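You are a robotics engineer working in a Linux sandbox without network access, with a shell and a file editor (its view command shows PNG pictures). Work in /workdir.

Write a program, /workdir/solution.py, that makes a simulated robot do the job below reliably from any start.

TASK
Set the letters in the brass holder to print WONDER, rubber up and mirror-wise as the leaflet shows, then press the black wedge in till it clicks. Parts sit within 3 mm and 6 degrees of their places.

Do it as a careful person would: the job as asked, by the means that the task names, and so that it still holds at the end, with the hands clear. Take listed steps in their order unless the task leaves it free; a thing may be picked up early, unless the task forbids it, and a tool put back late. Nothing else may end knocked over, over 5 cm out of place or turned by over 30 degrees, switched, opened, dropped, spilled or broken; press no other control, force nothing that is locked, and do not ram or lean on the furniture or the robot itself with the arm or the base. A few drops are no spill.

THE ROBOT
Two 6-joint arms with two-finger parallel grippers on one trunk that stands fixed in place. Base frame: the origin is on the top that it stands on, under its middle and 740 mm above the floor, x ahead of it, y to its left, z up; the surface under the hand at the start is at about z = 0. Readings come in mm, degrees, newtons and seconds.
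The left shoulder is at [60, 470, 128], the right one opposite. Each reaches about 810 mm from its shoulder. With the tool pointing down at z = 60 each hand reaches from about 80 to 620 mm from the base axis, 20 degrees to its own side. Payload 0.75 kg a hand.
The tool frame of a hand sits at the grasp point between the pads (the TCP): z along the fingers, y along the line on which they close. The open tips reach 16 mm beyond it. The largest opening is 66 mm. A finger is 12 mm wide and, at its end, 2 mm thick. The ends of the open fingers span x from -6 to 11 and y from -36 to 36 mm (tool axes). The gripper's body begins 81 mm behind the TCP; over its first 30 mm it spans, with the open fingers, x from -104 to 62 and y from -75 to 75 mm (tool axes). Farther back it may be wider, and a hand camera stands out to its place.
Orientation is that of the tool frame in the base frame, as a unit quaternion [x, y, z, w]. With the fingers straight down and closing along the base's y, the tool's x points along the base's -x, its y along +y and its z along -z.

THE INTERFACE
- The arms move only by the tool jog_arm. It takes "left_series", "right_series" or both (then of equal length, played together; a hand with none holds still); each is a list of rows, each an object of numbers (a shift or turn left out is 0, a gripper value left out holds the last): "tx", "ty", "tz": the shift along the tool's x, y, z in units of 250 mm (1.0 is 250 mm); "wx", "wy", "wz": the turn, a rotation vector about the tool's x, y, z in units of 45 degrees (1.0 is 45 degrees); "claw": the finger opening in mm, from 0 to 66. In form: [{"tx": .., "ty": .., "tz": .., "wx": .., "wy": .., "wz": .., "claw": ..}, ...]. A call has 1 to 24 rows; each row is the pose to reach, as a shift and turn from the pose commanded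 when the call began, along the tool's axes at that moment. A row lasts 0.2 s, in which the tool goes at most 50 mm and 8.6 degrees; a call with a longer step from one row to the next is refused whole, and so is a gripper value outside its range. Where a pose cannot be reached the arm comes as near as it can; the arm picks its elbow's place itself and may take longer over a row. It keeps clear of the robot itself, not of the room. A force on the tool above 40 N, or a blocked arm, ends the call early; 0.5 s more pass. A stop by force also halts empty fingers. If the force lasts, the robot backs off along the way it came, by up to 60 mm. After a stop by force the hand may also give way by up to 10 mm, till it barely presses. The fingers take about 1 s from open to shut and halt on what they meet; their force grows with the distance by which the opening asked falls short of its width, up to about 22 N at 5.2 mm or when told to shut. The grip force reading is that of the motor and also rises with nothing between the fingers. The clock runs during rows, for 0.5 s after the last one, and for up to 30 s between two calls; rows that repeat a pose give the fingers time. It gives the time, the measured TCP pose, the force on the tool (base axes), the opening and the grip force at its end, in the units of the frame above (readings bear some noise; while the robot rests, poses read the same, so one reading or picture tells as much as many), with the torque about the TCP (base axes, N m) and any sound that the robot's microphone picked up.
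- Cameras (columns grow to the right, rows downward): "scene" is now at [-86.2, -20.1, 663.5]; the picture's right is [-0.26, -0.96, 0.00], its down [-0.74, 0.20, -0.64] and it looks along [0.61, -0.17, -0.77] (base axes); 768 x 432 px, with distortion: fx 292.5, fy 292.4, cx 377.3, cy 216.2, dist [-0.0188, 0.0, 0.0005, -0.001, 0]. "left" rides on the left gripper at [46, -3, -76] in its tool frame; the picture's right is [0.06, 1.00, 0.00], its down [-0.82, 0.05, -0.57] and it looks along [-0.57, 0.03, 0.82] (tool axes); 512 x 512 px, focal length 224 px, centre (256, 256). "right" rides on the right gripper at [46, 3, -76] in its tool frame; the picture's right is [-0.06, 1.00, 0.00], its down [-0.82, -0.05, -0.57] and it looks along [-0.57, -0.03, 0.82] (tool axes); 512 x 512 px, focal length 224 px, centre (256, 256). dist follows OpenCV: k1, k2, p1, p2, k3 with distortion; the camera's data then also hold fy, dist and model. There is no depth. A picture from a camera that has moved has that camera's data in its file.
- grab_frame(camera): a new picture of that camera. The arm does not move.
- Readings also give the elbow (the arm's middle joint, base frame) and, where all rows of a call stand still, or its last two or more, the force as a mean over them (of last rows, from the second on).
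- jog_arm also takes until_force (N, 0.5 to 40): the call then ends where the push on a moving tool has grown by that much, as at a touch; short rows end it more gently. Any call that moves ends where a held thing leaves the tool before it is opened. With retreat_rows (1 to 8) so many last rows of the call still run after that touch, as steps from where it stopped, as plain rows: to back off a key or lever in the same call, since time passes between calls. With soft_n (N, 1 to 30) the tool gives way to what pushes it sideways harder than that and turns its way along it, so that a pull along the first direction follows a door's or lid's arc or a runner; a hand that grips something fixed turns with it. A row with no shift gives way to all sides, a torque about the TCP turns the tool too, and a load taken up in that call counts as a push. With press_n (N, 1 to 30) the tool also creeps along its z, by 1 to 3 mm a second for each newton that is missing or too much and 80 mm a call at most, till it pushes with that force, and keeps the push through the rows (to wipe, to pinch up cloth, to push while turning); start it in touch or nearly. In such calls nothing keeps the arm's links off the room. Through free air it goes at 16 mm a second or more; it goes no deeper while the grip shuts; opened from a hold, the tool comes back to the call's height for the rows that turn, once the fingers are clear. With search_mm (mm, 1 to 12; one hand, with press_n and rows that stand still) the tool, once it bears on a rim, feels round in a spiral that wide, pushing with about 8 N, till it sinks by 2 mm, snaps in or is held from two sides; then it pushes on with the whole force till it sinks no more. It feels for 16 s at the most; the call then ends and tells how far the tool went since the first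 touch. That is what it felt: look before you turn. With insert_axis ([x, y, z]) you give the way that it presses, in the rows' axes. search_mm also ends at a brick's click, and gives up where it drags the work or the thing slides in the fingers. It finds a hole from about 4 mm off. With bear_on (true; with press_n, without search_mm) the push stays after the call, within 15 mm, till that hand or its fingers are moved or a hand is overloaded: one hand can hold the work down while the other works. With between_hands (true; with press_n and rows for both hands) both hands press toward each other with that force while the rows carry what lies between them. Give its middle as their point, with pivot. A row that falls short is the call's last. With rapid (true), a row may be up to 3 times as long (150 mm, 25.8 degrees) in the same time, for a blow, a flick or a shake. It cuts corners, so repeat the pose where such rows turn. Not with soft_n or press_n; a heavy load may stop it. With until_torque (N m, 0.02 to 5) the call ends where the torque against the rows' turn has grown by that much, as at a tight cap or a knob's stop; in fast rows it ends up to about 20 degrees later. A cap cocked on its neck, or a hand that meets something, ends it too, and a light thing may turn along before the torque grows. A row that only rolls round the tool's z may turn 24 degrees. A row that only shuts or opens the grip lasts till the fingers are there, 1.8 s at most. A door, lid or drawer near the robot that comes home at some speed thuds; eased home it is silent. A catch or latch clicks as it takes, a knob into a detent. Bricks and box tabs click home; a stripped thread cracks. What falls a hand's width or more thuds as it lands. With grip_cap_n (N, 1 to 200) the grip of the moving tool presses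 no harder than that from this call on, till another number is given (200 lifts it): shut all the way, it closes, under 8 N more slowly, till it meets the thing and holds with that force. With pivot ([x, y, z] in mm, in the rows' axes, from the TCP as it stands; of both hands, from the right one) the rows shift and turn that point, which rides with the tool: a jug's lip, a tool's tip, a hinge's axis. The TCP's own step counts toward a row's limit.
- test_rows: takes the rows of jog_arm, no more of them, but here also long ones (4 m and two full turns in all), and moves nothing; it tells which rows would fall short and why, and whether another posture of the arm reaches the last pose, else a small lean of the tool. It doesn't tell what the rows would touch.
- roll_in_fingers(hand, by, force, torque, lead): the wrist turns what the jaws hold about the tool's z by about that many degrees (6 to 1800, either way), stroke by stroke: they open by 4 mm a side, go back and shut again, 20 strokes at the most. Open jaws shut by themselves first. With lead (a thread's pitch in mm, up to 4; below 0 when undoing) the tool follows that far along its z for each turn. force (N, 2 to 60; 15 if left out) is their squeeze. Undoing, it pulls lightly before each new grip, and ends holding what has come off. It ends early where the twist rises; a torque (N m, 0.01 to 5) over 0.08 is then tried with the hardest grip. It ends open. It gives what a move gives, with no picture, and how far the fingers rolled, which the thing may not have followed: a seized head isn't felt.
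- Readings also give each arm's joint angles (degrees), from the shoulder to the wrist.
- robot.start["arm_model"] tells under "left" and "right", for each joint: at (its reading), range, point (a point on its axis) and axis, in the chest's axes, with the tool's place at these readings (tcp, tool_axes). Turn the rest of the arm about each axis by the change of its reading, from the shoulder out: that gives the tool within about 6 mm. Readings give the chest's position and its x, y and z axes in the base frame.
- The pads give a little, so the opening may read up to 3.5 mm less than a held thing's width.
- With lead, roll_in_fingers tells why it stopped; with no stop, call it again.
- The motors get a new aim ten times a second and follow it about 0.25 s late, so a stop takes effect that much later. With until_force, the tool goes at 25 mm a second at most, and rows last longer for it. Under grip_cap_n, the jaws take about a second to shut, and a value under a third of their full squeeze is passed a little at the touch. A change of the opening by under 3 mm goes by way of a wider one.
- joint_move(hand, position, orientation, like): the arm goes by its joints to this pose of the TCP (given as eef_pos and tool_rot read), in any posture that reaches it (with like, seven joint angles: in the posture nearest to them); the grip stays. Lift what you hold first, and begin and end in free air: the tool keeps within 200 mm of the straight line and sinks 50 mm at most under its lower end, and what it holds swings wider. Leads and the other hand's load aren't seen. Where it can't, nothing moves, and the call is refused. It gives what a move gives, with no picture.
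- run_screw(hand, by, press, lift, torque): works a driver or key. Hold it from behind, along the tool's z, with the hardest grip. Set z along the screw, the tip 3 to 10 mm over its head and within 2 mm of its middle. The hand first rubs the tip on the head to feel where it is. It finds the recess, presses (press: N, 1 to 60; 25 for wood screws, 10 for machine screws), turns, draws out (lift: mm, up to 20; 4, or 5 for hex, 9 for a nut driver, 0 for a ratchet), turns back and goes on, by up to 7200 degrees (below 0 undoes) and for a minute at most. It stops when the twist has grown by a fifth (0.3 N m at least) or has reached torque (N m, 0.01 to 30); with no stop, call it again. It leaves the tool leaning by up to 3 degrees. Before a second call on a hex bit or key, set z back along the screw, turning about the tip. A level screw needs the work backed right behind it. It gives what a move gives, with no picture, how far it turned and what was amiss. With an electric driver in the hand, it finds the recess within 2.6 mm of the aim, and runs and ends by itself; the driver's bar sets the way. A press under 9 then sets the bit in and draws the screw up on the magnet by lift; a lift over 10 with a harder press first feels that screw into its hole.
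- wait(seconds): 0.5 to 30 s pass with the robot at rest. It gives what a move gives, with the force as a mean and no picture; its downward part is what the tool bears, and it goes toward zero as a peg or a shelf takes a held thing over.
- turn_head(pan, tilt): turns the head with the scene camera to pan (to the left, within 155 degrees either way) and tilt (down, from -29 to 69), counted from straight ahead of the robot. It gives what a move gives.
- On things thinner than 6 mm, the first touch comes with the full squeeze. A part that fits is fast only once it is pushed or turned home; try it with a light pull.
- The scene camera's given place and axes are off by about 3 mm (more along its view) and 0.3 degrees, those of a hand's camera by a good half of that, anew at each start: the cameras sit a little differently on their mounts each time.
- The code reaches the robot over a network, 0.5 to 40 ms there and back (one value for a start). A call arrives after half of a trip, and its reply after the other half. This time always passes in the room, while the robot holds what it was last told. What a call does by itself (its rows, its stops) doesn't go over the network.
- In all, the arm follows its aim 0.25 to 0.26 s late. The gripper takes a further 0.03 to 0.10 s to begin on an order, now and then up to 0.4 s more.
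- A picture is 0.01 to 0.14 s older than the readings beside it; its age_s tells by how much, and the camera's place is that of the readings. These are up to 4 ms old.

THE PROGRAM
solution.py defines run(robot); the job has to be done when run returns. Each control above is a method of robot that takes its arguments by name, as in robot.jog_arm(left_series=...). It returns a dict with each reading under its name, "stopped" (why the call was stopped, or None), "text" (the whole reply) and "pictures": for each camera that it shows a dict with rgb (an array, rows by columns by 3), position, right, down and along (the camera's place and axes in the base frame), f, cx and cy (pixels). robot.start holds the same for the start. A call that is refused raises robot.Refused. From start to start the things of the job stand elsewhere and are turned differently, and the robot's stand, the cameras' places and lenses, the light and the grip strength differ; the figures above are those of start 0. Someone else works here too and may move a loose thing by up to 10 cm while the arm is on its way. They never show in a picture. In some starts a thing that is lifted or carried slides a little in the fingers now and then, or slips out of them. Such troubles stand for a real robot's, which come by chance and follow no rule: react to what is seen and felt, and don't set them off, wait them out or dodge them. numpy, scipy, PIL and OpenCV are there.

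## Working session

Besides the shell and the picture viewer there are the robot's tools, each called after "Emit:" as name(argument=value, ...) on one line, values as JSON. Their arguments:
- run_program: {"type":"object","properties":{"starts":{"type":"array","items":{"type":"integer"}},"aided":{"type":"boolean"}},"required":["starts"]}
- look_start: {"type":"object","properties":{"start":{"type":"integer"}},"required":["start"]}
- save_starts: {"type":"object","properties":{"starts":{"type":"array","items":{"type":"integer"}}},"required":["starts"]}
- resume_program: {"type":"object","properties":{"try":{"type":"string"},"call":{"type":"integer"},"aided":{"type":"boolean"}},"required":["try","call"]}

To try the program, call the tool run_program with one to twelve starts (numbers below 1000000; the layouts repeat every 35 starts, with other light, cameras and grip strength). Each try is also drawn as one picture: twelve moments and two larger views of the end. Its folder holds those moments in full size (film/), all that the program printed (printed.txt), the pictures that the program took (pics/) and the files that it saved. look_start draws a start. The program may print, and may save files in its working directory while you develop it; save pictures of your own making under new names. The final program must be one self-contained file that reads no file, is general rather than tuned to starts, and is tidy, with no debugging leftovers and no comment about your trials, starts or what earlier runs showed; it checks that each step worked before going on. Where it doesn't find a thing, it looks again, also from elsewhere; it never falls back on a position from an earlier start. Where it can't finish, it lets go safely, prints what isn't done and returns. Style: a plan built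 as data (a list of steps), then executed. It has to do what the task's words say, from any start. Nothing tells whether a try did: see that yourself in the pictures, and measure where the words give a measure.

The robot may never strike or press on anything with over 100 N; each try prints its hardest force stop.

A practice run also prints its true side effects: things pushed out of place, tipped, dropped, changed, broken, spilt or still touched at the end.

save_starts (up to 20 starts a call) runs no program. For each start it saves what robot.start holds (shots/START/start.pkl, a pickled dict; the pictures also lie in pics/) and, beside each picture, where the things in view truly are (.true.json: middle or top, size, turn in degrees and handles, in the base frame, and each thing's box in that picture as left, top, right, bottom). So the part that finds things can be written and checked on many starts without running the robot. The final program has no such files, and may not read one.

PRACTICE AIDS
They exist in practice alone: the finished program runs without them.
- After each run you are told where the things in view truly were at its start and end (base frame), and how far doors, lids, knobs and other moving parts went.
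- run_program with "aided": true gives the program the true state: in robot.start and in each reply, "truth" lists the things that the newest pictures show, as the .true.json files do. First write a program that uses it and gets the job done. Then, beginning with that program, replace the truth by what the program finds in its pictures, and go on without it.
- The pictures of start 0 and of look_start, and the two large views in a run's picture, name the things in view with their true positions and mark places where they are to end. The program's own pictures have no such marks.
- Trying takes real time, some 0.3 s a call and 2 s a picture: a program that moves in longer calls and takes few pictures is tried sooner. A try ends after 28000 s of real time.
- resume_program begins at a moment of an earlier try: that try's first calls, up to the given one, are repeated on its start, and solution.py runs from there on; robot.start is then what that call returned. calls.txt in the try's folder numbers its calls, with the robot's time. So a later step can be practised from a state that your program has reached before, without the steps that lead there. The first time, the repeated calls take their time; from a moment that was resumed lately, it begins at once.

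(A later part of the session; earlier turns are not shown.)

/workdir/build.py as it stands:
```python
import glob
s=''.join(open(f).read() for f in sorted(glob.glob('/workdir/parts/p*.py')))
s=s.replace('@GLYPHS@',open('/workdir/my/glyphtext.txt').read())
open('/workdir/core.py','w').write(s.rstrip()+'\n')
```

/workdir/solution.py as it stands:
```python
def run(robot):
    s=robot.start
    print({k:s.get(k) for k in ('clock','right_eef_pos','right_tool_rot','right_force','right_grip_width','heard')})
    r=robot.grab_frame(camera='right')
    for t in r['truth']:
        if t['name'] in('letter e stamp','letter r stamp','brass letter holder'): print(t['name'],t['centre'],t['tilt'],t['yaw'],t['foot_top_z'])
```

```bash
cd /workdir && python3 build.py && cp core.py solution.py && cmp solution.py my/solution_run056.py && echo same && wc -l solution.py && ls parts my | head -80
```

```text
same
1955 solution.py
my:
a.png
a.txt
b.png
b.txt
b4a.txt
b4b.txt
b7a.txt
b7b.txt
core_ctx13a.py
core_ctx13b.py
core_ctx14a.py
core_ctx14b.py
core_tmp.py
glyphs.pkl
glyphtext.txt
h14.pkl
h6.npy
h7.pkl
holderfits.pkl
lag.pkl
m1.png
m114.png
m140.png
m2.png
pa.txt
parts_ctx10a
parts_ctx11a
parts_ctx11b
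parts_ctx12a
parts_ctx13a
parts_ctx14a
parts_ctx2
parts_ctx4a
parts_ctx5a
parts_ctx7a
parts_ctx8a
parts_ctx9a
pb.txt
q7.txt
q7_new.txt
q7_old.txt
solution_run056.py
stampfits.pkl
steps.npy
vB.py
w1.txt
w5a.pkl
w5b.pkl
wedgecands.pkl
wedgefeat.pkl
wedgefeat2.pkl
wedgeset.pkl

parts:
p1.py
p2.py
p3.py
p4.py
p5.py
```

```bash
cd /workdir && cat parts/p5*
```

```text
# ---------------------------------------------------------------------------------------- the job

HOVER = 58.0                                     # a carried piece's foot over the holder's base
ENTRY_SIDE, ENTRY_ROLL = 3.5, 5.0                # a piece enters with one edge of its foot first
SLIDES = sorted(itertools.product((0, 4, -4, 8, -8), (0, 6), (0, 16, -16, 32, -32)),
                key=lambda slide: np.abs(slide) @ (4, 2, 1))     # in the fingers: x, z and pitch
EMPTY = 3.0                                      # the opening of fingers that are shut on nothing
ATTEMPTS = 12


class Job:
    def __init__(self, robot):
        self.robot, self.sounds = robot, []
        self.arms = {hand: Arm(robot, hand, self.sounds) for hand in SIDE}
        self.room, self.arm = Room(self.arms), self.arms["left"]
        self.held, self.hold = None, None        # the piece in the hand, and the tool's pose on it
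        self.direct = False                      # whether this hold is the one to set it with
        self.entry = 1                           # the side of the channel to enter from
        self.stale = False                       # whether things may have moved since the survey
        self.checked = []                        # the row as it was last seen to be right

    # ------------------------------------------------------------------------------------ moving

    def travel(self, goal, claw=None):
        arm = self.arm
        opening = max(arm.value("grip_width"), claw or 0)
        arm.follow(self.room.route(arm.hand, goal, opening), claw)
        self.check_grip()

    def rise(self, height):
        tool = self.arm.tool()
        self.arm.glide(lifted(self.arm.hand, tool, height), lifted(self.arm.hand, tool, height / 2))

    def park(self):
        home = upright(395, SHOULDER[self.arm.hand][1], 0, 230) @ DOWN
        if apart(home, self.arm.tool()) > 30:
            self.travel(home)

    def use(self, hand):
        """Give the table to one arm."""
        if hand != self.arm.hand:
            self.park()
            self.arm = self.arms[hand]
            self.arm.adrift = True               # a stop of one arm resets the other's command too

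    def open_fingers(self):
        self.arm.grip(min(self.arm.value("grip_width") + 13, WIDE))

    def release(self):
        """Ease off, let go and lift the hand away."""
        self.arm.glide(self.arm.tool())
        self.open_fingers()
        self.held = None
        self.rise(55)

    def check_grip(self):
        if self.held and self.arm.value("grip_width") < EMPTY:
            raise Trouble(f"the {self.held} has left the fingers")

    # ----------------------------------------------------------------------------------- looking

    def survey(self):
        """Look over the table with the head, the arms out of the way."""
        self.park()
        for pan, tilt in ((-20, 62), (0, 66), (-40, 58)):
            self.robot.turn_head(pan=pan, tilt=tilt)
            picture = self.robot.grab_frame(camera="scene")["pictures"]["scene"]
            if self.room.survey(View(picture, camera_pose(picture))):
                break
        if self.room.holder is None:
            raise Trouble("the holder is not in sight")
        self.stale = False

    def missed(self, view, words):
        """The trouble of a look that has failed; the next one will be from elsewhere."""
        self.room.failed.append((self.arm.hand, view.tool))
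        return Trouble(words)

    def level(self, view, place, spread):
        """Learn the hand's tilt from a thing that lies flat; gives that thing's true pose."""
        spread = place[:3, :3] @ np.diag(np.square(spread)) @ place[:3, :3].T
        return self.arm.learn(view, righting(place), spread) @ place

    def study(self):
        """Take a picture with the hand and note the loose pieces in it."""
        view = self.arm.look()
        for _, fit in self.room.read(view, self.arm.tilt_doubt())[:1]:
            distance = np.linalg.norm(view.camera[:3, 3] - carry(fit.pose, (0, 0, RUBBER_TOP)))
            if distance < 200:
                self.level(view, fit.pose, ((distance / 140) ** 2, (distance / 140) ** 2, 100))
        return view, self.room.notice(view, self.arm.tilt_doubt())

    def visit(self, point, distance, **options):
        """Bring a hand's camera over a point; tells whether that can be done."""
        found = self.room.viewpoint(self.arm, point, distance, **options)
        if found:
            self.use(found[0])
            self.travel(found[1], 60)
        return bool(found)

    def find(self, name):
        """Look at the unknown things, into the holder and then all over, till a piece is found."""
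        for search, *how in ((self.search_table, 160), (self.search_holder,),
                             (self.search_table, 130), (self.search_table, 160, True)):
            if name not in self.room.pieces:
                if self.stale:
                    self.survey()
                search(name, *how)
                self.stale = name not in self.room.pieces
        if name not in self.room.pieces:
            self.room.lose(name)                 # another piece may have knocked it over
            raise Trouble(f"the {name} is nowhere to be seen")

    def search_table(self, name, distance, all_over=False):
        """Look at one spot after the other; a tumbled piece counts only where none stands."""
        room, visited, fallen = self.room, [], []
        shades = room.shades * all_over
        while name not in room.pieces:
            spots = [spot for spot in room.strangers()
                     if all(np.linalg.norm(spot - done) > 20 for done in visited)]
            if not spots and (fallen or not shades):
                break
            spots.sort(key=lambda spot: (spot[1] > 150, apart(pose(spot), self.arm.tool())))
            visited.append((spots or shades).pop(0))
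            if self.visit(visited[-1] + (0, 0, 12), distance):
                view, patches = self.study()
                room.failed.append((self.arm.hand, view.tool))
                for pixels in patches * (name in room.touched - {WEDGE}):
                    if fit := room.spot_tumbled(view, name, pixels, self.arm.tilt_doubt()):
                        fallen.append(fit)
        if name not in room.pieces and fallen:
            room.note(name, max(fallen, key=weight_of).pose)

    def search_holder(self, name):
        """Look at the holder from two sides, and take off a piece that has fallen onto it."""
        room, view = self.room, self.view_holder()
        if name in room.touched and name not in room.pieces:
            traces, first = room.traces(view, name), direction(room.holder[:3, 3], view.camera)
            traces *= room.traces(self.view_holder(lambda way: way @ first < 0.9), name)
            if traces.max() > 0.3 and name not in room.pieces:
                level = NEAR_HOLDER[:, 2] == NEAR_HOLDER[np.argmax(traces), 2]
                point = NEAR_HOLDER[level & (traces > 0.7 * traces.max())].mean(0)
                self.grab(name, carry(room.holder, point))

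    def view_wedge(self):
        """Look at the wedge along its depth, as only this shows which of its ends is tapered."""
        room = self.room
        for _ in range(3):
            depth = room.pieces[WEDGE][:3, 1]
            if not self.visit(room.middle(WEDGE), 135, suits=lambda way: abs(way @ depth) > 0.42):
                return
            room.lose(WEDGE)
            self.study()
            if WEDGE in room.pieces and abs(room.pieces[WEDGE][:3, 1] @ depth) > 0.8:
                return
            self.find(WEDGE)

    def sight_piece(self, view, name, guess):
        """The exact pose of a loose piece that lies about where it is thought to."""
        whole = view.make_out(SHAPES[name], [guess], self.arm.tilt_doubt(), 0.7)
        fit = whole or view.make_out(TOPS[name], [guess], self.arm.tilt_doubt(), 0.55)
        if not fit:
            if name == WEDGE and view.sample(view.grey, carry(guess, WEDGE_CORE)).mean() < BLACK:
                return guess                     # its edges are lost in the shade
            self.room.lose(name)
            raise Trouble(f"the {name} is not where it was")
        doubt = 1 if whole and name != WEDGE else 4
        piece = self.level(view, fit.pose, doubt + 100 * np.round(abs(fit.pose[2, :3])))
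        return turned(piece, righting(piece), SHAPES[name].middle + 9 * piece[2, :3])

    def sight_hold(self, view, on_brass=False):
        """See how the piece sits in the fingers; tells whether that could be made out."""
        name, free, fits = self.held, abs(self.hold[:3, 1]), []
        blind, piece = view.blind * (name == WEDGE), inverse(self.hold)
        before = view.tool @ piece
        if on_brass and name == WEDGE:
            self.sight_wedge(view)
            return True
        if on_brass and view.fit(TOPS[name], before, [0.01] * 6, (2,), blind).share > 0.68:
            return True
        for x, z, pitch in SLIDES:
            guess = view.tool @ shift(x, 0, z + 12) @ turn(y=pitch) @ shift(z=-12) @ piece
            fit = view.fit(SHAPES[name], guess, np.r_[1 + 7 * free, 4 - 3 * free], blind=blind,
                           on_brass=on_brass)
            legible = name != WEDGE and carry(inverse(fit.pose), view.camera[:3, 3])[2] > 55
            score = (fit.share + (view.reads(name, fit.pose) if legible else 0.75)
                     - angle_between(before, fit.pose) / 150)
            fits.append((score, fit))
            if score > 1.62:
                break
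        score, fit = max(fits, key=lambda pair: pair[0])
        if fit.share < 0.55 or score < 1.15:
            return False
        self.hold = inverse(fit.pose) @ view.tool
        return True

    def sight_wedge(self, view):
        """Before dark things the held wedge shows little more than how far it has slid down."""
        fits = []
        for play, z in itertools.product((0.01, 1.5), (0, 2.5, 5, 7.5)):
            guess = view.tool @ inverse(self.hold) @ shift(z=-z)
            fit = view.fit(SHAPES[WEDGE], guess, (0.01, play, 0.01, play, 0.01, 1.5), (2, 2))
            fits.append((fit.share - play / 8 - z / 50, fit))
        score, fit = max(fits, key=lambda pair: pair[0])
        if score > 0.5:
            self.hold = inverse(fit.pose) @ view.tool

    def sight_holder(self, view, search=True):
        """Find the holder in a hand's picture, or without a search, only trim its pose."""
        room, blind, tilt = self.room, view.blind.copy(), self.arm.tilt_doubt()
        by_row = bool(self.held)                 # a piece is set by the row, wherever that stands
        guess, shape = room.holder, FilledHolder(len(room.row[:LETTERS]), room.slack, by_row)
        if self.held:
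            view.cover(blind, carry(view.tool @ inverse(self.hold), SHAPES[self.held].corners))
        shows_roll = search and len(room.row) > 1
        roll = max(tilt, 1.5) if shows_roll else 0.3 * tilt
        if search:
            places = nudges(guess, range(-24, 25, 6), range(-24, 25, 3), range(-9, 10, 3))
            alongs, spread = sorted(range(-30, 31, 5), key=abs), (roll, tilt, 5, 5, 5, 5)
        else:
            places = nudges(guess, [0], range(-6, 7), [0])
            alongs, spread = [0], (roll, tilt, 2, 1, 5, 3)
        found = view.best_outline(shape, places, blind, 4)
        found, fits = found @ shift(carry(inverse(found), guess[:3, 3])[0]), []
        for x in alongs:
            fit = view.fit(shape, found @ shift(x), spread, (8, 6, 4, 3, 2, 2), blind)
            legibility = room.legibility(view, fit.pose, blind) if by_row else 0.5
            merit = (fit.share + min(fit.across, 6) / 30 + legibility / 2
                     - np.square((fit.pose - found)[:3, 3] / (60, 60, 40)).sum())
            fits.append((merit, fit))
            if merit > 1.39:
                break
        _, fit = max(fits, key=lambda pair: pair[0])
        if not search and fit.count < 8 and (fit.share > 0.6 or not fit.count):
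            return
        if fit.share < 0.6 or search and (fit.count < 20 or fit.across < 4):
            self.stale = search
            raise self.missed(view, "the holder is not where it was")
        doubt = max(1, 70 / fit.count) ** 2
        holder = self.level(view, fit.pose, (1.5 * doubt if shows_roll else 100, doubt, 100))
        near = np.clip(carry(inverse(holder), view.camera[:3, 3])[0], -60, 60)
        room.holder = turned(holder, righting(holder), (near, 0, RIM))

    def view_holder(self, suits=None):
        """A picture of the whole holder from above."""
        headings = yaw_of(self.room.holder) + np.array([90, -90, 65, -65, 115, -115])
        middle = carry(self.room.holder, (0, 0, RIM))
        if not self.visit(middle, 190, headings=headings, suits=suits):
            raise Trouble("no hand gets over the holder")
        view = self.arm.look()
        self.sight_holder(view)
        self.room.notice(view, self.arm.tilt_doubt())
        return view

    def shortfall(self, view, letter):
        """How far from its place a picture shows a letter of the row; infinite if it doesn't."""
        seat = self.room.holder @ shift(slot(letter), 0, FLOOR)
        places = nudges(seat, np.arange(-4, self.room.slack + 14, 0.5), (-1.5, 0, 1.5), [0])
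        matches = [view.reads(letter, place) for place in places]
        if max(matches) > 0.55:
            return carry(inverse(seat), places[np.argmax(matches), :3, 3])[0]
        return np.inf

    # ---------------------------------------------------------------------------------- handling

    def pick(self, name):
        """Find a piece and go for it."""
        room = self.room
        if any(room.in_holder(spot, 40) for spot in room.strangers()):
            self.view_holder()
        self.find(name)
        if name == WEDGE and name in room.touched:
            self.view_wedge()
        self.fetch(name)

    def fetch(self, name, replans=2):
        """Take a piece up; where it lies otherwise than planned for, only note how."""
        room, planned = self.room, self.room.pieces[name]
        way = room.best_pick(name, planned)
        if way is None:
            if self.visit(room.middle(name), 130):
                self.study()
            else:
                room.forget(name)
            raise Trouble(f"no hand gets at the {name}")
        hand, hold, self.direct = way
        self.use(hand)
        arm, width = self.arm, grasp_width(name, hold)
        room.failed.append((hand, planned @ hold))
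        self.travel(lifted(hand, planned @ hold, LOOK_HEIGHT), width + 13)
        view, _ = self.study()
        if name not in room.pieces:
            self.stale = True
            raise Trouble(f"the {name} is no longer there")
        piece = room.pieces[name]
        if name in TWO_WAY and angle_between(piece, planned) > 90:
            piece = piece @ turn(z=180)
        if apart(piece, planned) > 30 or angle_between(piece, planned) > 20:
            return
        piece = self.sight_piece(view, name, piece)
        if room.table_strain(hand, name, piece, hold, leeway=8) == np.inf:
            room.note(name, piece)
            if replans:
                room.failed.pop()
                self.fetch(name, replans - 1)
            return
        arm.settle(raised(hand, piece @ hold, LAST_LOOK), 2.5, 2)
        piece = self.sight_piece(arm.look(), name, piece)
        room.touched.add(name)
        if arm.settle(piece @ hold, 1.3, 4) > 4.5:
            raise Trouble(f"the fingers do not get round the {name}")
        if not self.take(name, piece, width + 5):
            room.lose(name)
            raise Trouble(f"the fingers do not close on the {name}")
        room.forget(name)
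        self.direct &= self.sight_hold(arm.look()) and arm.value("grip_width") > DEPTH - 5

    def grab(self, name, point):
        """Try to lift whatever lies at a point near the holder, and leave it on the table."""
        room = self.room
        if not (way := room.best_grab(name, point)):
            return
        hand, piece, hold = way
        self.use(hand)
        room.failed.append((hand, piece @ hold))
        self.travel(self.lookout(lifted(hand, piece @ hold, 55)), WIDE)
        piece = inverse(room.holder) @ piece
        self.sight_holder(self.arm.look())
        piece = room.holder @ piece
        self.arm.settle(lifted(hand, piece @ hold, 45), 2.5, 2)
        self.direct = False
        if (all(self.arm.settle(raised(hand, piece @ hold, z), 1.3, 3) < 4 for z in (20, 10, 0))
                and self.take(name, piece, HOLDER_WIDTH - 2)):
            self.put_down()
            room.lose(name)
        else:
            self.rise(55)

    def take(self, name, piece, widest):
        """Shut the fingers; if what they meet is not too wide for the piece, lift it."""
        arm, before = self.arm, self.arm.value("grip_width")
        hold = inverse(piece) @ arm.tool()
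        arm.grip(0)
        if not EMPTY < arm.value("grip_width") < widest:
            arm.grip(before)
            return False
        self.held, self.hold = name, gripped(name, hold, arm.value("grip_width"))
        self.room.failed.clear()
        self.rise(60)
        self.check_grip()
        return True

    def put_down(self):
        """Stand the held piece on a free part of the table, from where it can be set."""
        arm, name = self.arm, self.held
        goal = self.room.stopover(arm.hand, name, self.hold, arm.tool() @ inverse(self.hold))
        if goal is None:
            raise Trouble(f"there is no room to put the {name} down")
        self.travel(lifted(arm.hand, goal @ self.hold, 45))
        sure = self.sight_hold(arm.look())
        top = 7 if sure else 17
        arm.settle(shift(z=top) @ goal @ self.hold, 2, 3)
        for z in np.arange(top - 7, -15, -2.5):
            height = arm.tool()[2, 3]
            arm.push(shift(z=z) @ goal @ self.hold)
            if height - arm.tool()[2, 3] < 1.2 and self.bears():
                break
        self.check_grip()
        self.room.note(name, goal)
        self.room.stopovers.append(name)
        if not sure:
            self.room.lose(name)
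        self.release()

    def lookout(self, tool):
        """The least shift along the holder that has the camera over an end of it or of the row."""
        arm, room, options = self.arm, self.room, []
        marks = [(x * HOLDER_LENGTH / 2, 0, RIM) for x in (-1, 1)]
        marks += [(row_end(count) + room.slack, 0, FLOOR + RUBBER_TOP)
                  for count in {0, len(room.row[:LETTERS])} if room.row]
        for x in range(-120, 121, 5):
            place = within_reach(arm.hand, shift(*x * room.holder[:3, 0]) @ tool)
            camera = inverse(room.holder) @ place @ arm.mount
            _, down, along = carry(inverse(camera), marks).T
            off_centre = max(abs(np.degrees(np.arctan2(down, along)) + 36).min(), 5)
            options.append((off_centre + abs(x) / 25 + room.bad_luck(arm.hand, place), place))
        return next((place for _, place in sorted(options, key=lambda option: option[0])
                     if room.strain(arm.hand, [place], DEPTH, FIXED) < 2.5), tool)

    def insert(self, setting):
        """Bring the held piece over the channel, let it down and close it up to the row."""
        arm, room, name = self.arm, self.room, self.held

        def at(z, y=0.0, roll=0.0, x=setting.entry):
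            foot = shift(x, self.entry * y, z) @ turn(x=self.entry * roll)
            return room.holder @ foot @ setting.facing @ self.hold

        def look(search):
            view = arm.look()
            if not self.sight_hold(view, on_brass=True):
                self.direct = False
                raise Trouble(f"the {name} does not sit right in the fingers")
            self.sight_holder(view, search)

        self.travel(self.lookout(at(HOVER)))
        look(True)
        if not room.setting(arm.hand, name, self.hold, leeway=8):
            return
        arm.settle(at(HOVER - 6), 2, 2)
        arm.settle(at(RIM + 7, ENTRY_SIDE, ENTRY_ROLL), 2, 2)
        if self.foot()[2] > RIM + 13:
            raise Trouble(f"something is in the way of the {name}")
        look(False)
        arm.settle(at(RIM + 4, ENTRY_SIDE, ENTRY_ROLL), 1, 4)
        self.direct = name != WEDGE              # a wedge that jams is taken up afresh
        self.enter(at)
        if name == WEDGE:
            self.press_home()
        else:
            self.close_up(at, setting.end)
            self.check_grip()
        room.slack = (setting.end - slot(name)) * (name != WEDGE)
        room.row.append(name)
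        self.release()

    def enter(self, at):
        """Dip one edge of the foot into the channel, slide to the far wall, straighten and sink."""
        arm, name = self.arm, self.held
        for deeper in (0, 2, 4):
            arm.push(at(RIM - 3 - deeper, ENTRY_SIDE, ENTRY_ROLL))
            if self.foot()[2] < RIM - 2 or self.bears():
                break
        height = self.foot()[2] - 0.7
        side = np.inf
        for beyond in (1.5, 4, 7, 10):
            arm.push(at(height, -beyond, ENTRY_ROLL))
            before, side = side, self.entry * self.foot()[1]
            if side < 1.6 or side < 3.2 and before - side < 1:
                break
        side, roll, stride = side - 1, 0.7 * ENTRY_ROLL, 3.5
        for _ in range(7):
            height = self.foot()[2]
            arm.push(at(max(height - stride, FLOOR - 1), side, roll))
            sunk, side = height - self.foot()[2], self.entry * self.foot()[1]
            if self.foot()[2] < FLOOR + 2 or sunk < 1.5 and self.bears() and not roll:
                break
            roll, stride = 0, 4.5 if self.bears() else 7
        highest = FLOOR + (6 if name == WEDGE else 4.5)
        if self.foot()[2] > highest:
            self.sight_hold(arm.look(), on_brass=True)
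        if self.foot()[2] > highest and not self.latched():
            self.entry = -self.entry
            raise Trouble(f"the {name} does not go down into the channel")

    def close_up(self, at, end):
        """Push the held letter along the channel, and the row before it."""
        _, side, height = self.foot() * (1, self.entry, 1)
        for beyond in (3.5, 7, 11):
            if self.foot()[0] > end + 2.5:
                self.arm.push(at(height + 1, side, x=self.foot()[0]),
                              at(height + 1, side, x=end - beyond))
        if self.foot()[2] > height + 1.5:
            self.arm.push(at(height, side, x=self.foot()[0] - 1))

    def press_home(self):
        """Press the held wedge down, harder and harder, till it clicks and stays in when let go."""
        arm = self.arm
        for _ in range(3):
            tool = arm.tool()
            for depth in np.arange(2, 18, 1.5):
                if not self.latched() and not self.bears(22):
                    arm.push(shift(z=-depth) @ tool)
            self.open_fingers()
            if self.latched():
                return
            arm.settle(shift(*2 * self.room.holder[:2, 0], 1) @ tool, 1, 3)     # away from the row
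            self.hold = self.hold @ inverse(tool) @ arm.tool()
            arm.grip(0)
        raise Trouble("the wedge does not click")

    def latched(self):
        """Whether the wedge has been heard to click in, and not to come loose since."""
        heard = " ".join(self.sounds)
        return heard.rfind("snap") > heard.rfind("pop")

    def bears(self, force=4.5):
        return self.arm.value("force")[2] > force

    def foot(self):
        """Where the held piece's foot is in the holder's frame."""
        return (inverse(self.room.holder) @ self.arm.tool() @ inverse(self.hold))[:3, 3]

    def recover(self):
        """Get the hand into free air, and make sure of what it holds."""
        if self.held == WEDGE and self.latched():
            self.open_fingers()
            self.room.row = list(ROW)
        if self.held in self.room.row:
            self.release()
        if self.held and self.arm.value("grip_width") < EMPTY:
            self.open_fingers()
            self.room.lose(self.held)
            self.held, self.stale = None, True
        if self.arm.tool()[2, 3] < 80:
            self.rise(90 - self.arm.tool()[2, 3])
        self.arm.bend_elbow()

    # ------------------------------------------------------------------------------------- steps

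    def take_stock(self):
        """Clear the view, find the holder and see which of its ends takes the wedge."""
        for hand in SIDE:
            self.use(hand)
            self.arm.bend_elbow()
            self.park()
            if not self.arm.calibrate():
                raise Trouble(f"the {hand} camera does not show its fingers")
        self.survey()
        view = self.view_holder()
        patch = np.array(list(itertools.product(range(-4, 5), range(-4, 5), [FLOOR])))
        plain, marked = (view.sample(view.channels[..., YELLOW], carry(
            self.room.holder, patch + (x, 0, 0))).mean() for x in (-MARK, MARK))
        if min(plain, marked) > 0.6 * max(plain, marked):
            raise self.missed(view, "the wedge's place does not show in the holder")
        if plain < marked:
            self.room.holder = self.room.holder @ turn(z=180)

    def set_piece(self, name):
        """Bring the row as far as this piece, and see that it is right."""
        room = self.room
        for _ in range(20):
            if self.stale:
                self.survey()
            if self.held:
                setting = self.direct and room.setting(self.arm.hand, self.held, self.hold, 8)
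                if setting:
                    self.insert(setting)
                else:
                    self.put_down()
            elif room.row != self.checked:
                self.check_row()
            elif name in room.row:
                return
            else:
                self.pick(ROW[len(room.row)])
        raise Trouble(f"the {name} cannot be brought to the holder")

    def check_row(self):
        """See that the letters are there and leave room; if not, the last one has to come out."""
        room, last = self.room, self.room.row[-1]
        if last == WEDGE and not self.latched():
            room.lose(room.row.pop())
            raise Trouble("the wedge has come loose")
        for _ in range(2):
            view = self.view_holder()
            shorts = {letter: self.shortfall(view, letter) for letter in room.row[:LETTERS]
                      if view.shows(carry(room.seat(letter), (0, 0, GLYPH_TOP)), 9)}
            if max(shorts.values(), default=0) <= most_slack(last) + 4.5:
                room.slack, self.checked = max(0.0, shorts.get(last, room.slack)), list(room.row)
                return
            trouble = self.missed(view, f"the {max(shorts, key=shorts.get)} is not in its place")
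        if last != WEDGE:
            room.lose(room.row.pop())
            self.checked = []
            if shorts.get(last, np.inf) < np.inf:
                self.grab(last, carry(room.holder, (slot(last) + shorts[last], 0, FLOOR + 20)))
        raise trouble

    def let_go(self):
        """Leave off safely: nothing in the hand, and the hand out of the way."""
        for action in (self.recover, self.put_down, self.park):
            try:
                if self.held or action != self.put_down:
                    action()
            except (Trouble, self.robot.Refused) as trouble:
                print(f"While letting go: {trouble}.")


Step = namedtuple("Step", "words action arguments", defaults=[()])
PLAN = [
    Step("find the holder and the wedge's place in it", Job.take_stock),
    *(Step(f"set the {name}", Job.set_piece, (name,)) for name in ROW[:LETTERS]),
    Step("press the wedge in till it clicks", Job.set_piece, (WEDGE,)),
    Step("take the hands away", Job.park),
]


def carry_out(job, step):
    """Try a step until it has worked; tells whether it has."""
    for attempt in range(ATTEMPTS):
        try:
            if attempt:
                job.recover()
            step.action(job, *step.arguments)
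            return True
        except (Trouble, job.robot.Refused) as trouble:
            print(f"Trying to {step.words}: {trouble}.")
    return False


def run(robot):
    job = Job(robot)
    for number, step in enumerate(PLAN):
        if not carry_out(job, step):
            job.let_go()
            print("Not done: " + "; ".join(left.words for left in PLAN[number:]) + ".")
            return
    print("WONDER is set and the wedge has clicked.")
```

```bash
cd /workdir && cat parts/p3*
```

```text
# ---------------------------------------------------------------------------------------- the arm

NEARLY = np.array([0.12, 0.7, 0.2, 0, 0, 0])     # how far off a joint may be and count as there
STRAIGHT = 15.0                                  # an elbow that is bent less may fold the wrong way


class Arm:
    """One arm.  Poses given to it are true ones; it allows for its joints' offsets and friction."""

    def __init__(self, robot, hand, sounds):
        self.robot, self.hand, self.sounds, self.reply = robot, hand, sounds, robot.start
        self.command = self.reading()
        self.mount = inverse(self.reading()) @ camera_pose(robot.start["pictures"][hand])
        self.mount_error = np.eye(4)
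        self.offsets, self.doubt = np.zeros(6), np.eye(6) * 3.0 ** 2
        self.bias = np.zeros(6)
        self.adrift = True       # whether the robot's last command is known only roughly

    def value(self, name):
        return self.reply[f"{self.hand}_{name}"]

    def reading(self):
        return pose(self.value("eef_pos"), Rotation.from_quat(self.value("tool_rot")).as_matrix())

    def axes(self, tool):
        return forward(self.hand, joints_for(self.hand, tool)).axes

    def to_true(self, tool, sign=1):
        return pose(tool[:3, 3], spin(sign * self.offsets @ self.axes(tool)) @ tool[:3, :3])

    def to_read(self, tool):
        near = self.to_true(tool, -1)
        return pose(tool[:3, 3], spin(-self.offsets @ self.axes(near)) @ tool[:3, :3])

    def tool(self):
        return self.to_true(self.reading())

    def learn(self, view, error, spread):
        """Refine the joints' offsets from the turn by which a view is off, and right the view."""
        axes = self.axes(view.reading).T
        self.doubt += np.eye(6) * 0.15 ** 2
        gain = self.doubt @ axes.T @ np.linalg.inv(axes @ self.doubt @ axes.T + spread)
        self.offsets = self.offsets + gain @ error
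        self.doubt -= gain @ axes @ self.doubt
        before = view.tool
        self.place(view)
        return view.tool @ inverse(before)

    def tilt_doubt(self):
        axes = self.axes(self.reading()).T[:2]
        return max(0.5, np.sqrt(np.trace(axes @ self.doubt @ axes.T) / 2))

    def place(self, view):
        view.tool = self.to_true(view.reading)
        view.camera = view.tool @ self.mount_error @ self.mount

    def look(self):
        picture = self.robot.grab_frame(camera=self.hand)["pictures"][self.hand]
        view = View(picture, np.eye(4))
        view.reading = camera_pose(picture) @ inverse(self.mount)
        self.place(view)
        view.hide_fingers(view.tool, self.value("grip_width"))
        return view

    def calibrate(self):
        """Find from the fingers' outline where the camera sits on the hand."""
        view, fingers = self.look(), Fingers(self.value("grip_width"))
        view.blind[:] = 0
        fits = [view.fit(fingers, view.tool @ shift(z=z), (0.05, 0.05, 0.05, 3, 3, 4),
                         (14, 10, 6, 6, 4, 3, 2, 2)) for z in (0, -3, 3)]
        fit = max(fits, key=lambda fit: fit.share)
        if fit.share > 0.7:
            self.mount_error = inverse(fit.pose) @ view.tool @ self.mount_error
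        return fit.share > 0.7

    def rows(self, commands, claw=None):
        """The arguments that give commanded poses to the robot, one to a row."""
        rows = []
        for change in inverse(self.command) @ commands:
            numbers = np.r_[change[:3, 3] / 250, spin_of(change) / 45]
            rows.append(dict(zip(("tx", "ty", "tz", "wx", "wy", "wz"), map(float, numbers))))
            if claw is not None:
                rows[-1]["claw"] = float(claw)
        return {f"{self.hand}_series": rows}

    def can_take(self, tool, margin=5):
        """Whether the robot lets the hand come this close to the arm's own foot or to the trunk."""
        for foot, radius in ((SHOULDER[self.hand], 190), (np.zeros(3), 90)):
            inward = (foot - carry(tool, [(0, 0, 0), (0, 0, -110)]))[:, :2]
            distance = np.linalg.norm(inward, axis=1)
            if distance.min() < radius:
                closer = shift(*margin * inward[0] / distance[0]) @ self.to_read(tool)
                return "no clear posture" not in self.robot.test_rows(**self.rows([closer]))["text"]
        return True

    def send(self, commands, claw=None, step=40):
        """Go through commanded poses in rows of at most this step; tells whether all were met."""
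        stops = []
        for a, b in zip([self.command, *commands], commands):
            count = 1 + int(max(np.linalg.norm((b - a)[:3, 3]) / step, angle_between(a, b) / 7.6))
            stops += [between(a, b, (i + 1) / count) for i in range(count)]
        for batch in np.array_split(stops, -(-len(stops) // 22)):
            self.reply = self.robot.jog_arm(**self.rows(batch, claw))
            self.command = batch[-1]
            self.sounds.append(str(self.reply.get("heard") or ""))
            if self.reply["stopped"]:
                self.command, self.adrift = self.reading(), True
                raise Trouble(self.reply["stopped"])
            if "out of reach" in self.reply["text"]:
                self.command, self.adrift = self.lead(self.joints(), 0), True
                return False
        return True

    def grip(self, opening):
        self.send([self.command] * 2, opening)

    def aim(self, goal, now):
        """The joint angles for a goal; a heavy joint that is nearly there stays where it is."""
        goal, free = self.to_read(goal), np.ones(6, bool)
        wanted, weight = joints_for(self.hand, goal), np.array([1, 1, 1, 0.7, 0.7, 2.0])
        for group in ([1], [0, 2]):
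            free[group] = abs(wanted - now)[group] > NEARLY[group]
            wanted[~free] = now[~free]
            chain = forward(self.hand, wanted)
            levers = np.radians(np.cross(chain.axes, chain.tool[:3, 3] - chain.points))
            miss = np.r_[goal[:3, 3] - chain.tool[:3, 3], spin_of(goal @ inverse(chain.tool))]
            wanted[free] += np.linalg.lstsq((np.c_[levers, chain.axes][free] * weight).T,
                                            miss * weight, rcond=None)[0]
        return wanted, np.sign(wanted - now) * (abs(wanted - now) > 0.1)

    def lead(self, joints, ways):
        """The command that takes the joints to these angles against their friction."""
        points = forward(self.hand, joints).points - SHOULDER[self.hand]
        elbow, wrist = points[[2, 4]] @ spin((0, 0, joints[0]))[:, 0]
        load = (0.8 * elbow + 1.5 * wrist) / 1000
        sag = np.array([0, -1.22 * load, -0.42, 0, 0, 0])
        friction = np.array([0.14, 1.02 * load, 0.43, 0.18, 0.15, 0.22])
        return forward(self.hand, joints + sag + ways * friction + self.bias).tool

    def joints(self):
        return joints_for(self.hand, self.reading())

    def bend_elbow(self):
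        """Ask more of the wrist than it has, which a straight arm makes up by raising its elbow."""
        if self.value("joint angles")[3] < STRAIGHT:
            joints = self.joints()
            joints[4] = JOINT_RANGE[1, 4] + 12
            tilted = forward(self.hand, joints).tool
            self.send([tilted] * 2, step=15)
            self.send([within_reach(self.hand, tilted)] * 2, step=15)

    def glide(self, goal, *before):
        """Go to a goal through free air, and note how far the joints stay behind."""
        wanted, ways = self.aim(goal, self.joints())
        commands = [self.lead(*self.aim(tool, self.joints())) for tool in before]
        commands += [self.lead(wanted, ways)] * 2 + [self.lead(wanted, 0)]
        if self.send(commands, step=12):
            self.bias += 0.5 * np.clip(wanted - self.joints(), -0.6, 0.6) * (1, 0, 1, 1, 1, 1)

    def settle(self, goal, within, tries):
        """Glide to a goal again and again till the tool is there; gives the distance left."""
        for _ in range(tries):
            off = inverse(goal) @ self.tool()
            if max(np.linalg.norm(off[:3, 3]), *abs(spin_of(off)) / (1.2, 1.2, 0.6)) < within:
                break
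            self.glide(goal)
        return np.linalg.norm((goal - self.tool())[:3, 3])

    def push(self, *goals):
        """Go slowly through goals that may lie beyond what the tool meets."""
        commands, now = [], self.joints()
        for goal in goals:
            now, ways = self.aim(goal, now)
            commands.append(self.lead(now, ways))
        self.send(commands, step=2)

    def follow(self, tools, claw=None):
        """Sweep through poses that lie close together."""
        self.bias[:] = 0
        commands = [self.lead(joints_for(self.hand, self.to_read(tool)), 0) for tool in tools]
        if not self.send(commands, claw):
            raise Trouble(f"the {self.hand} arm falls short")
        if self.adrift:
            self.reply = self.robot.joint_move(
                hand=self.hand, position=self.command[:3, 3].tolist(),
                orientation=Rotation.from_matrix(self.command[:3, :3]).as_quat().tolist(),
                like=self.value("joint angles"))
            self.adrift = False
```

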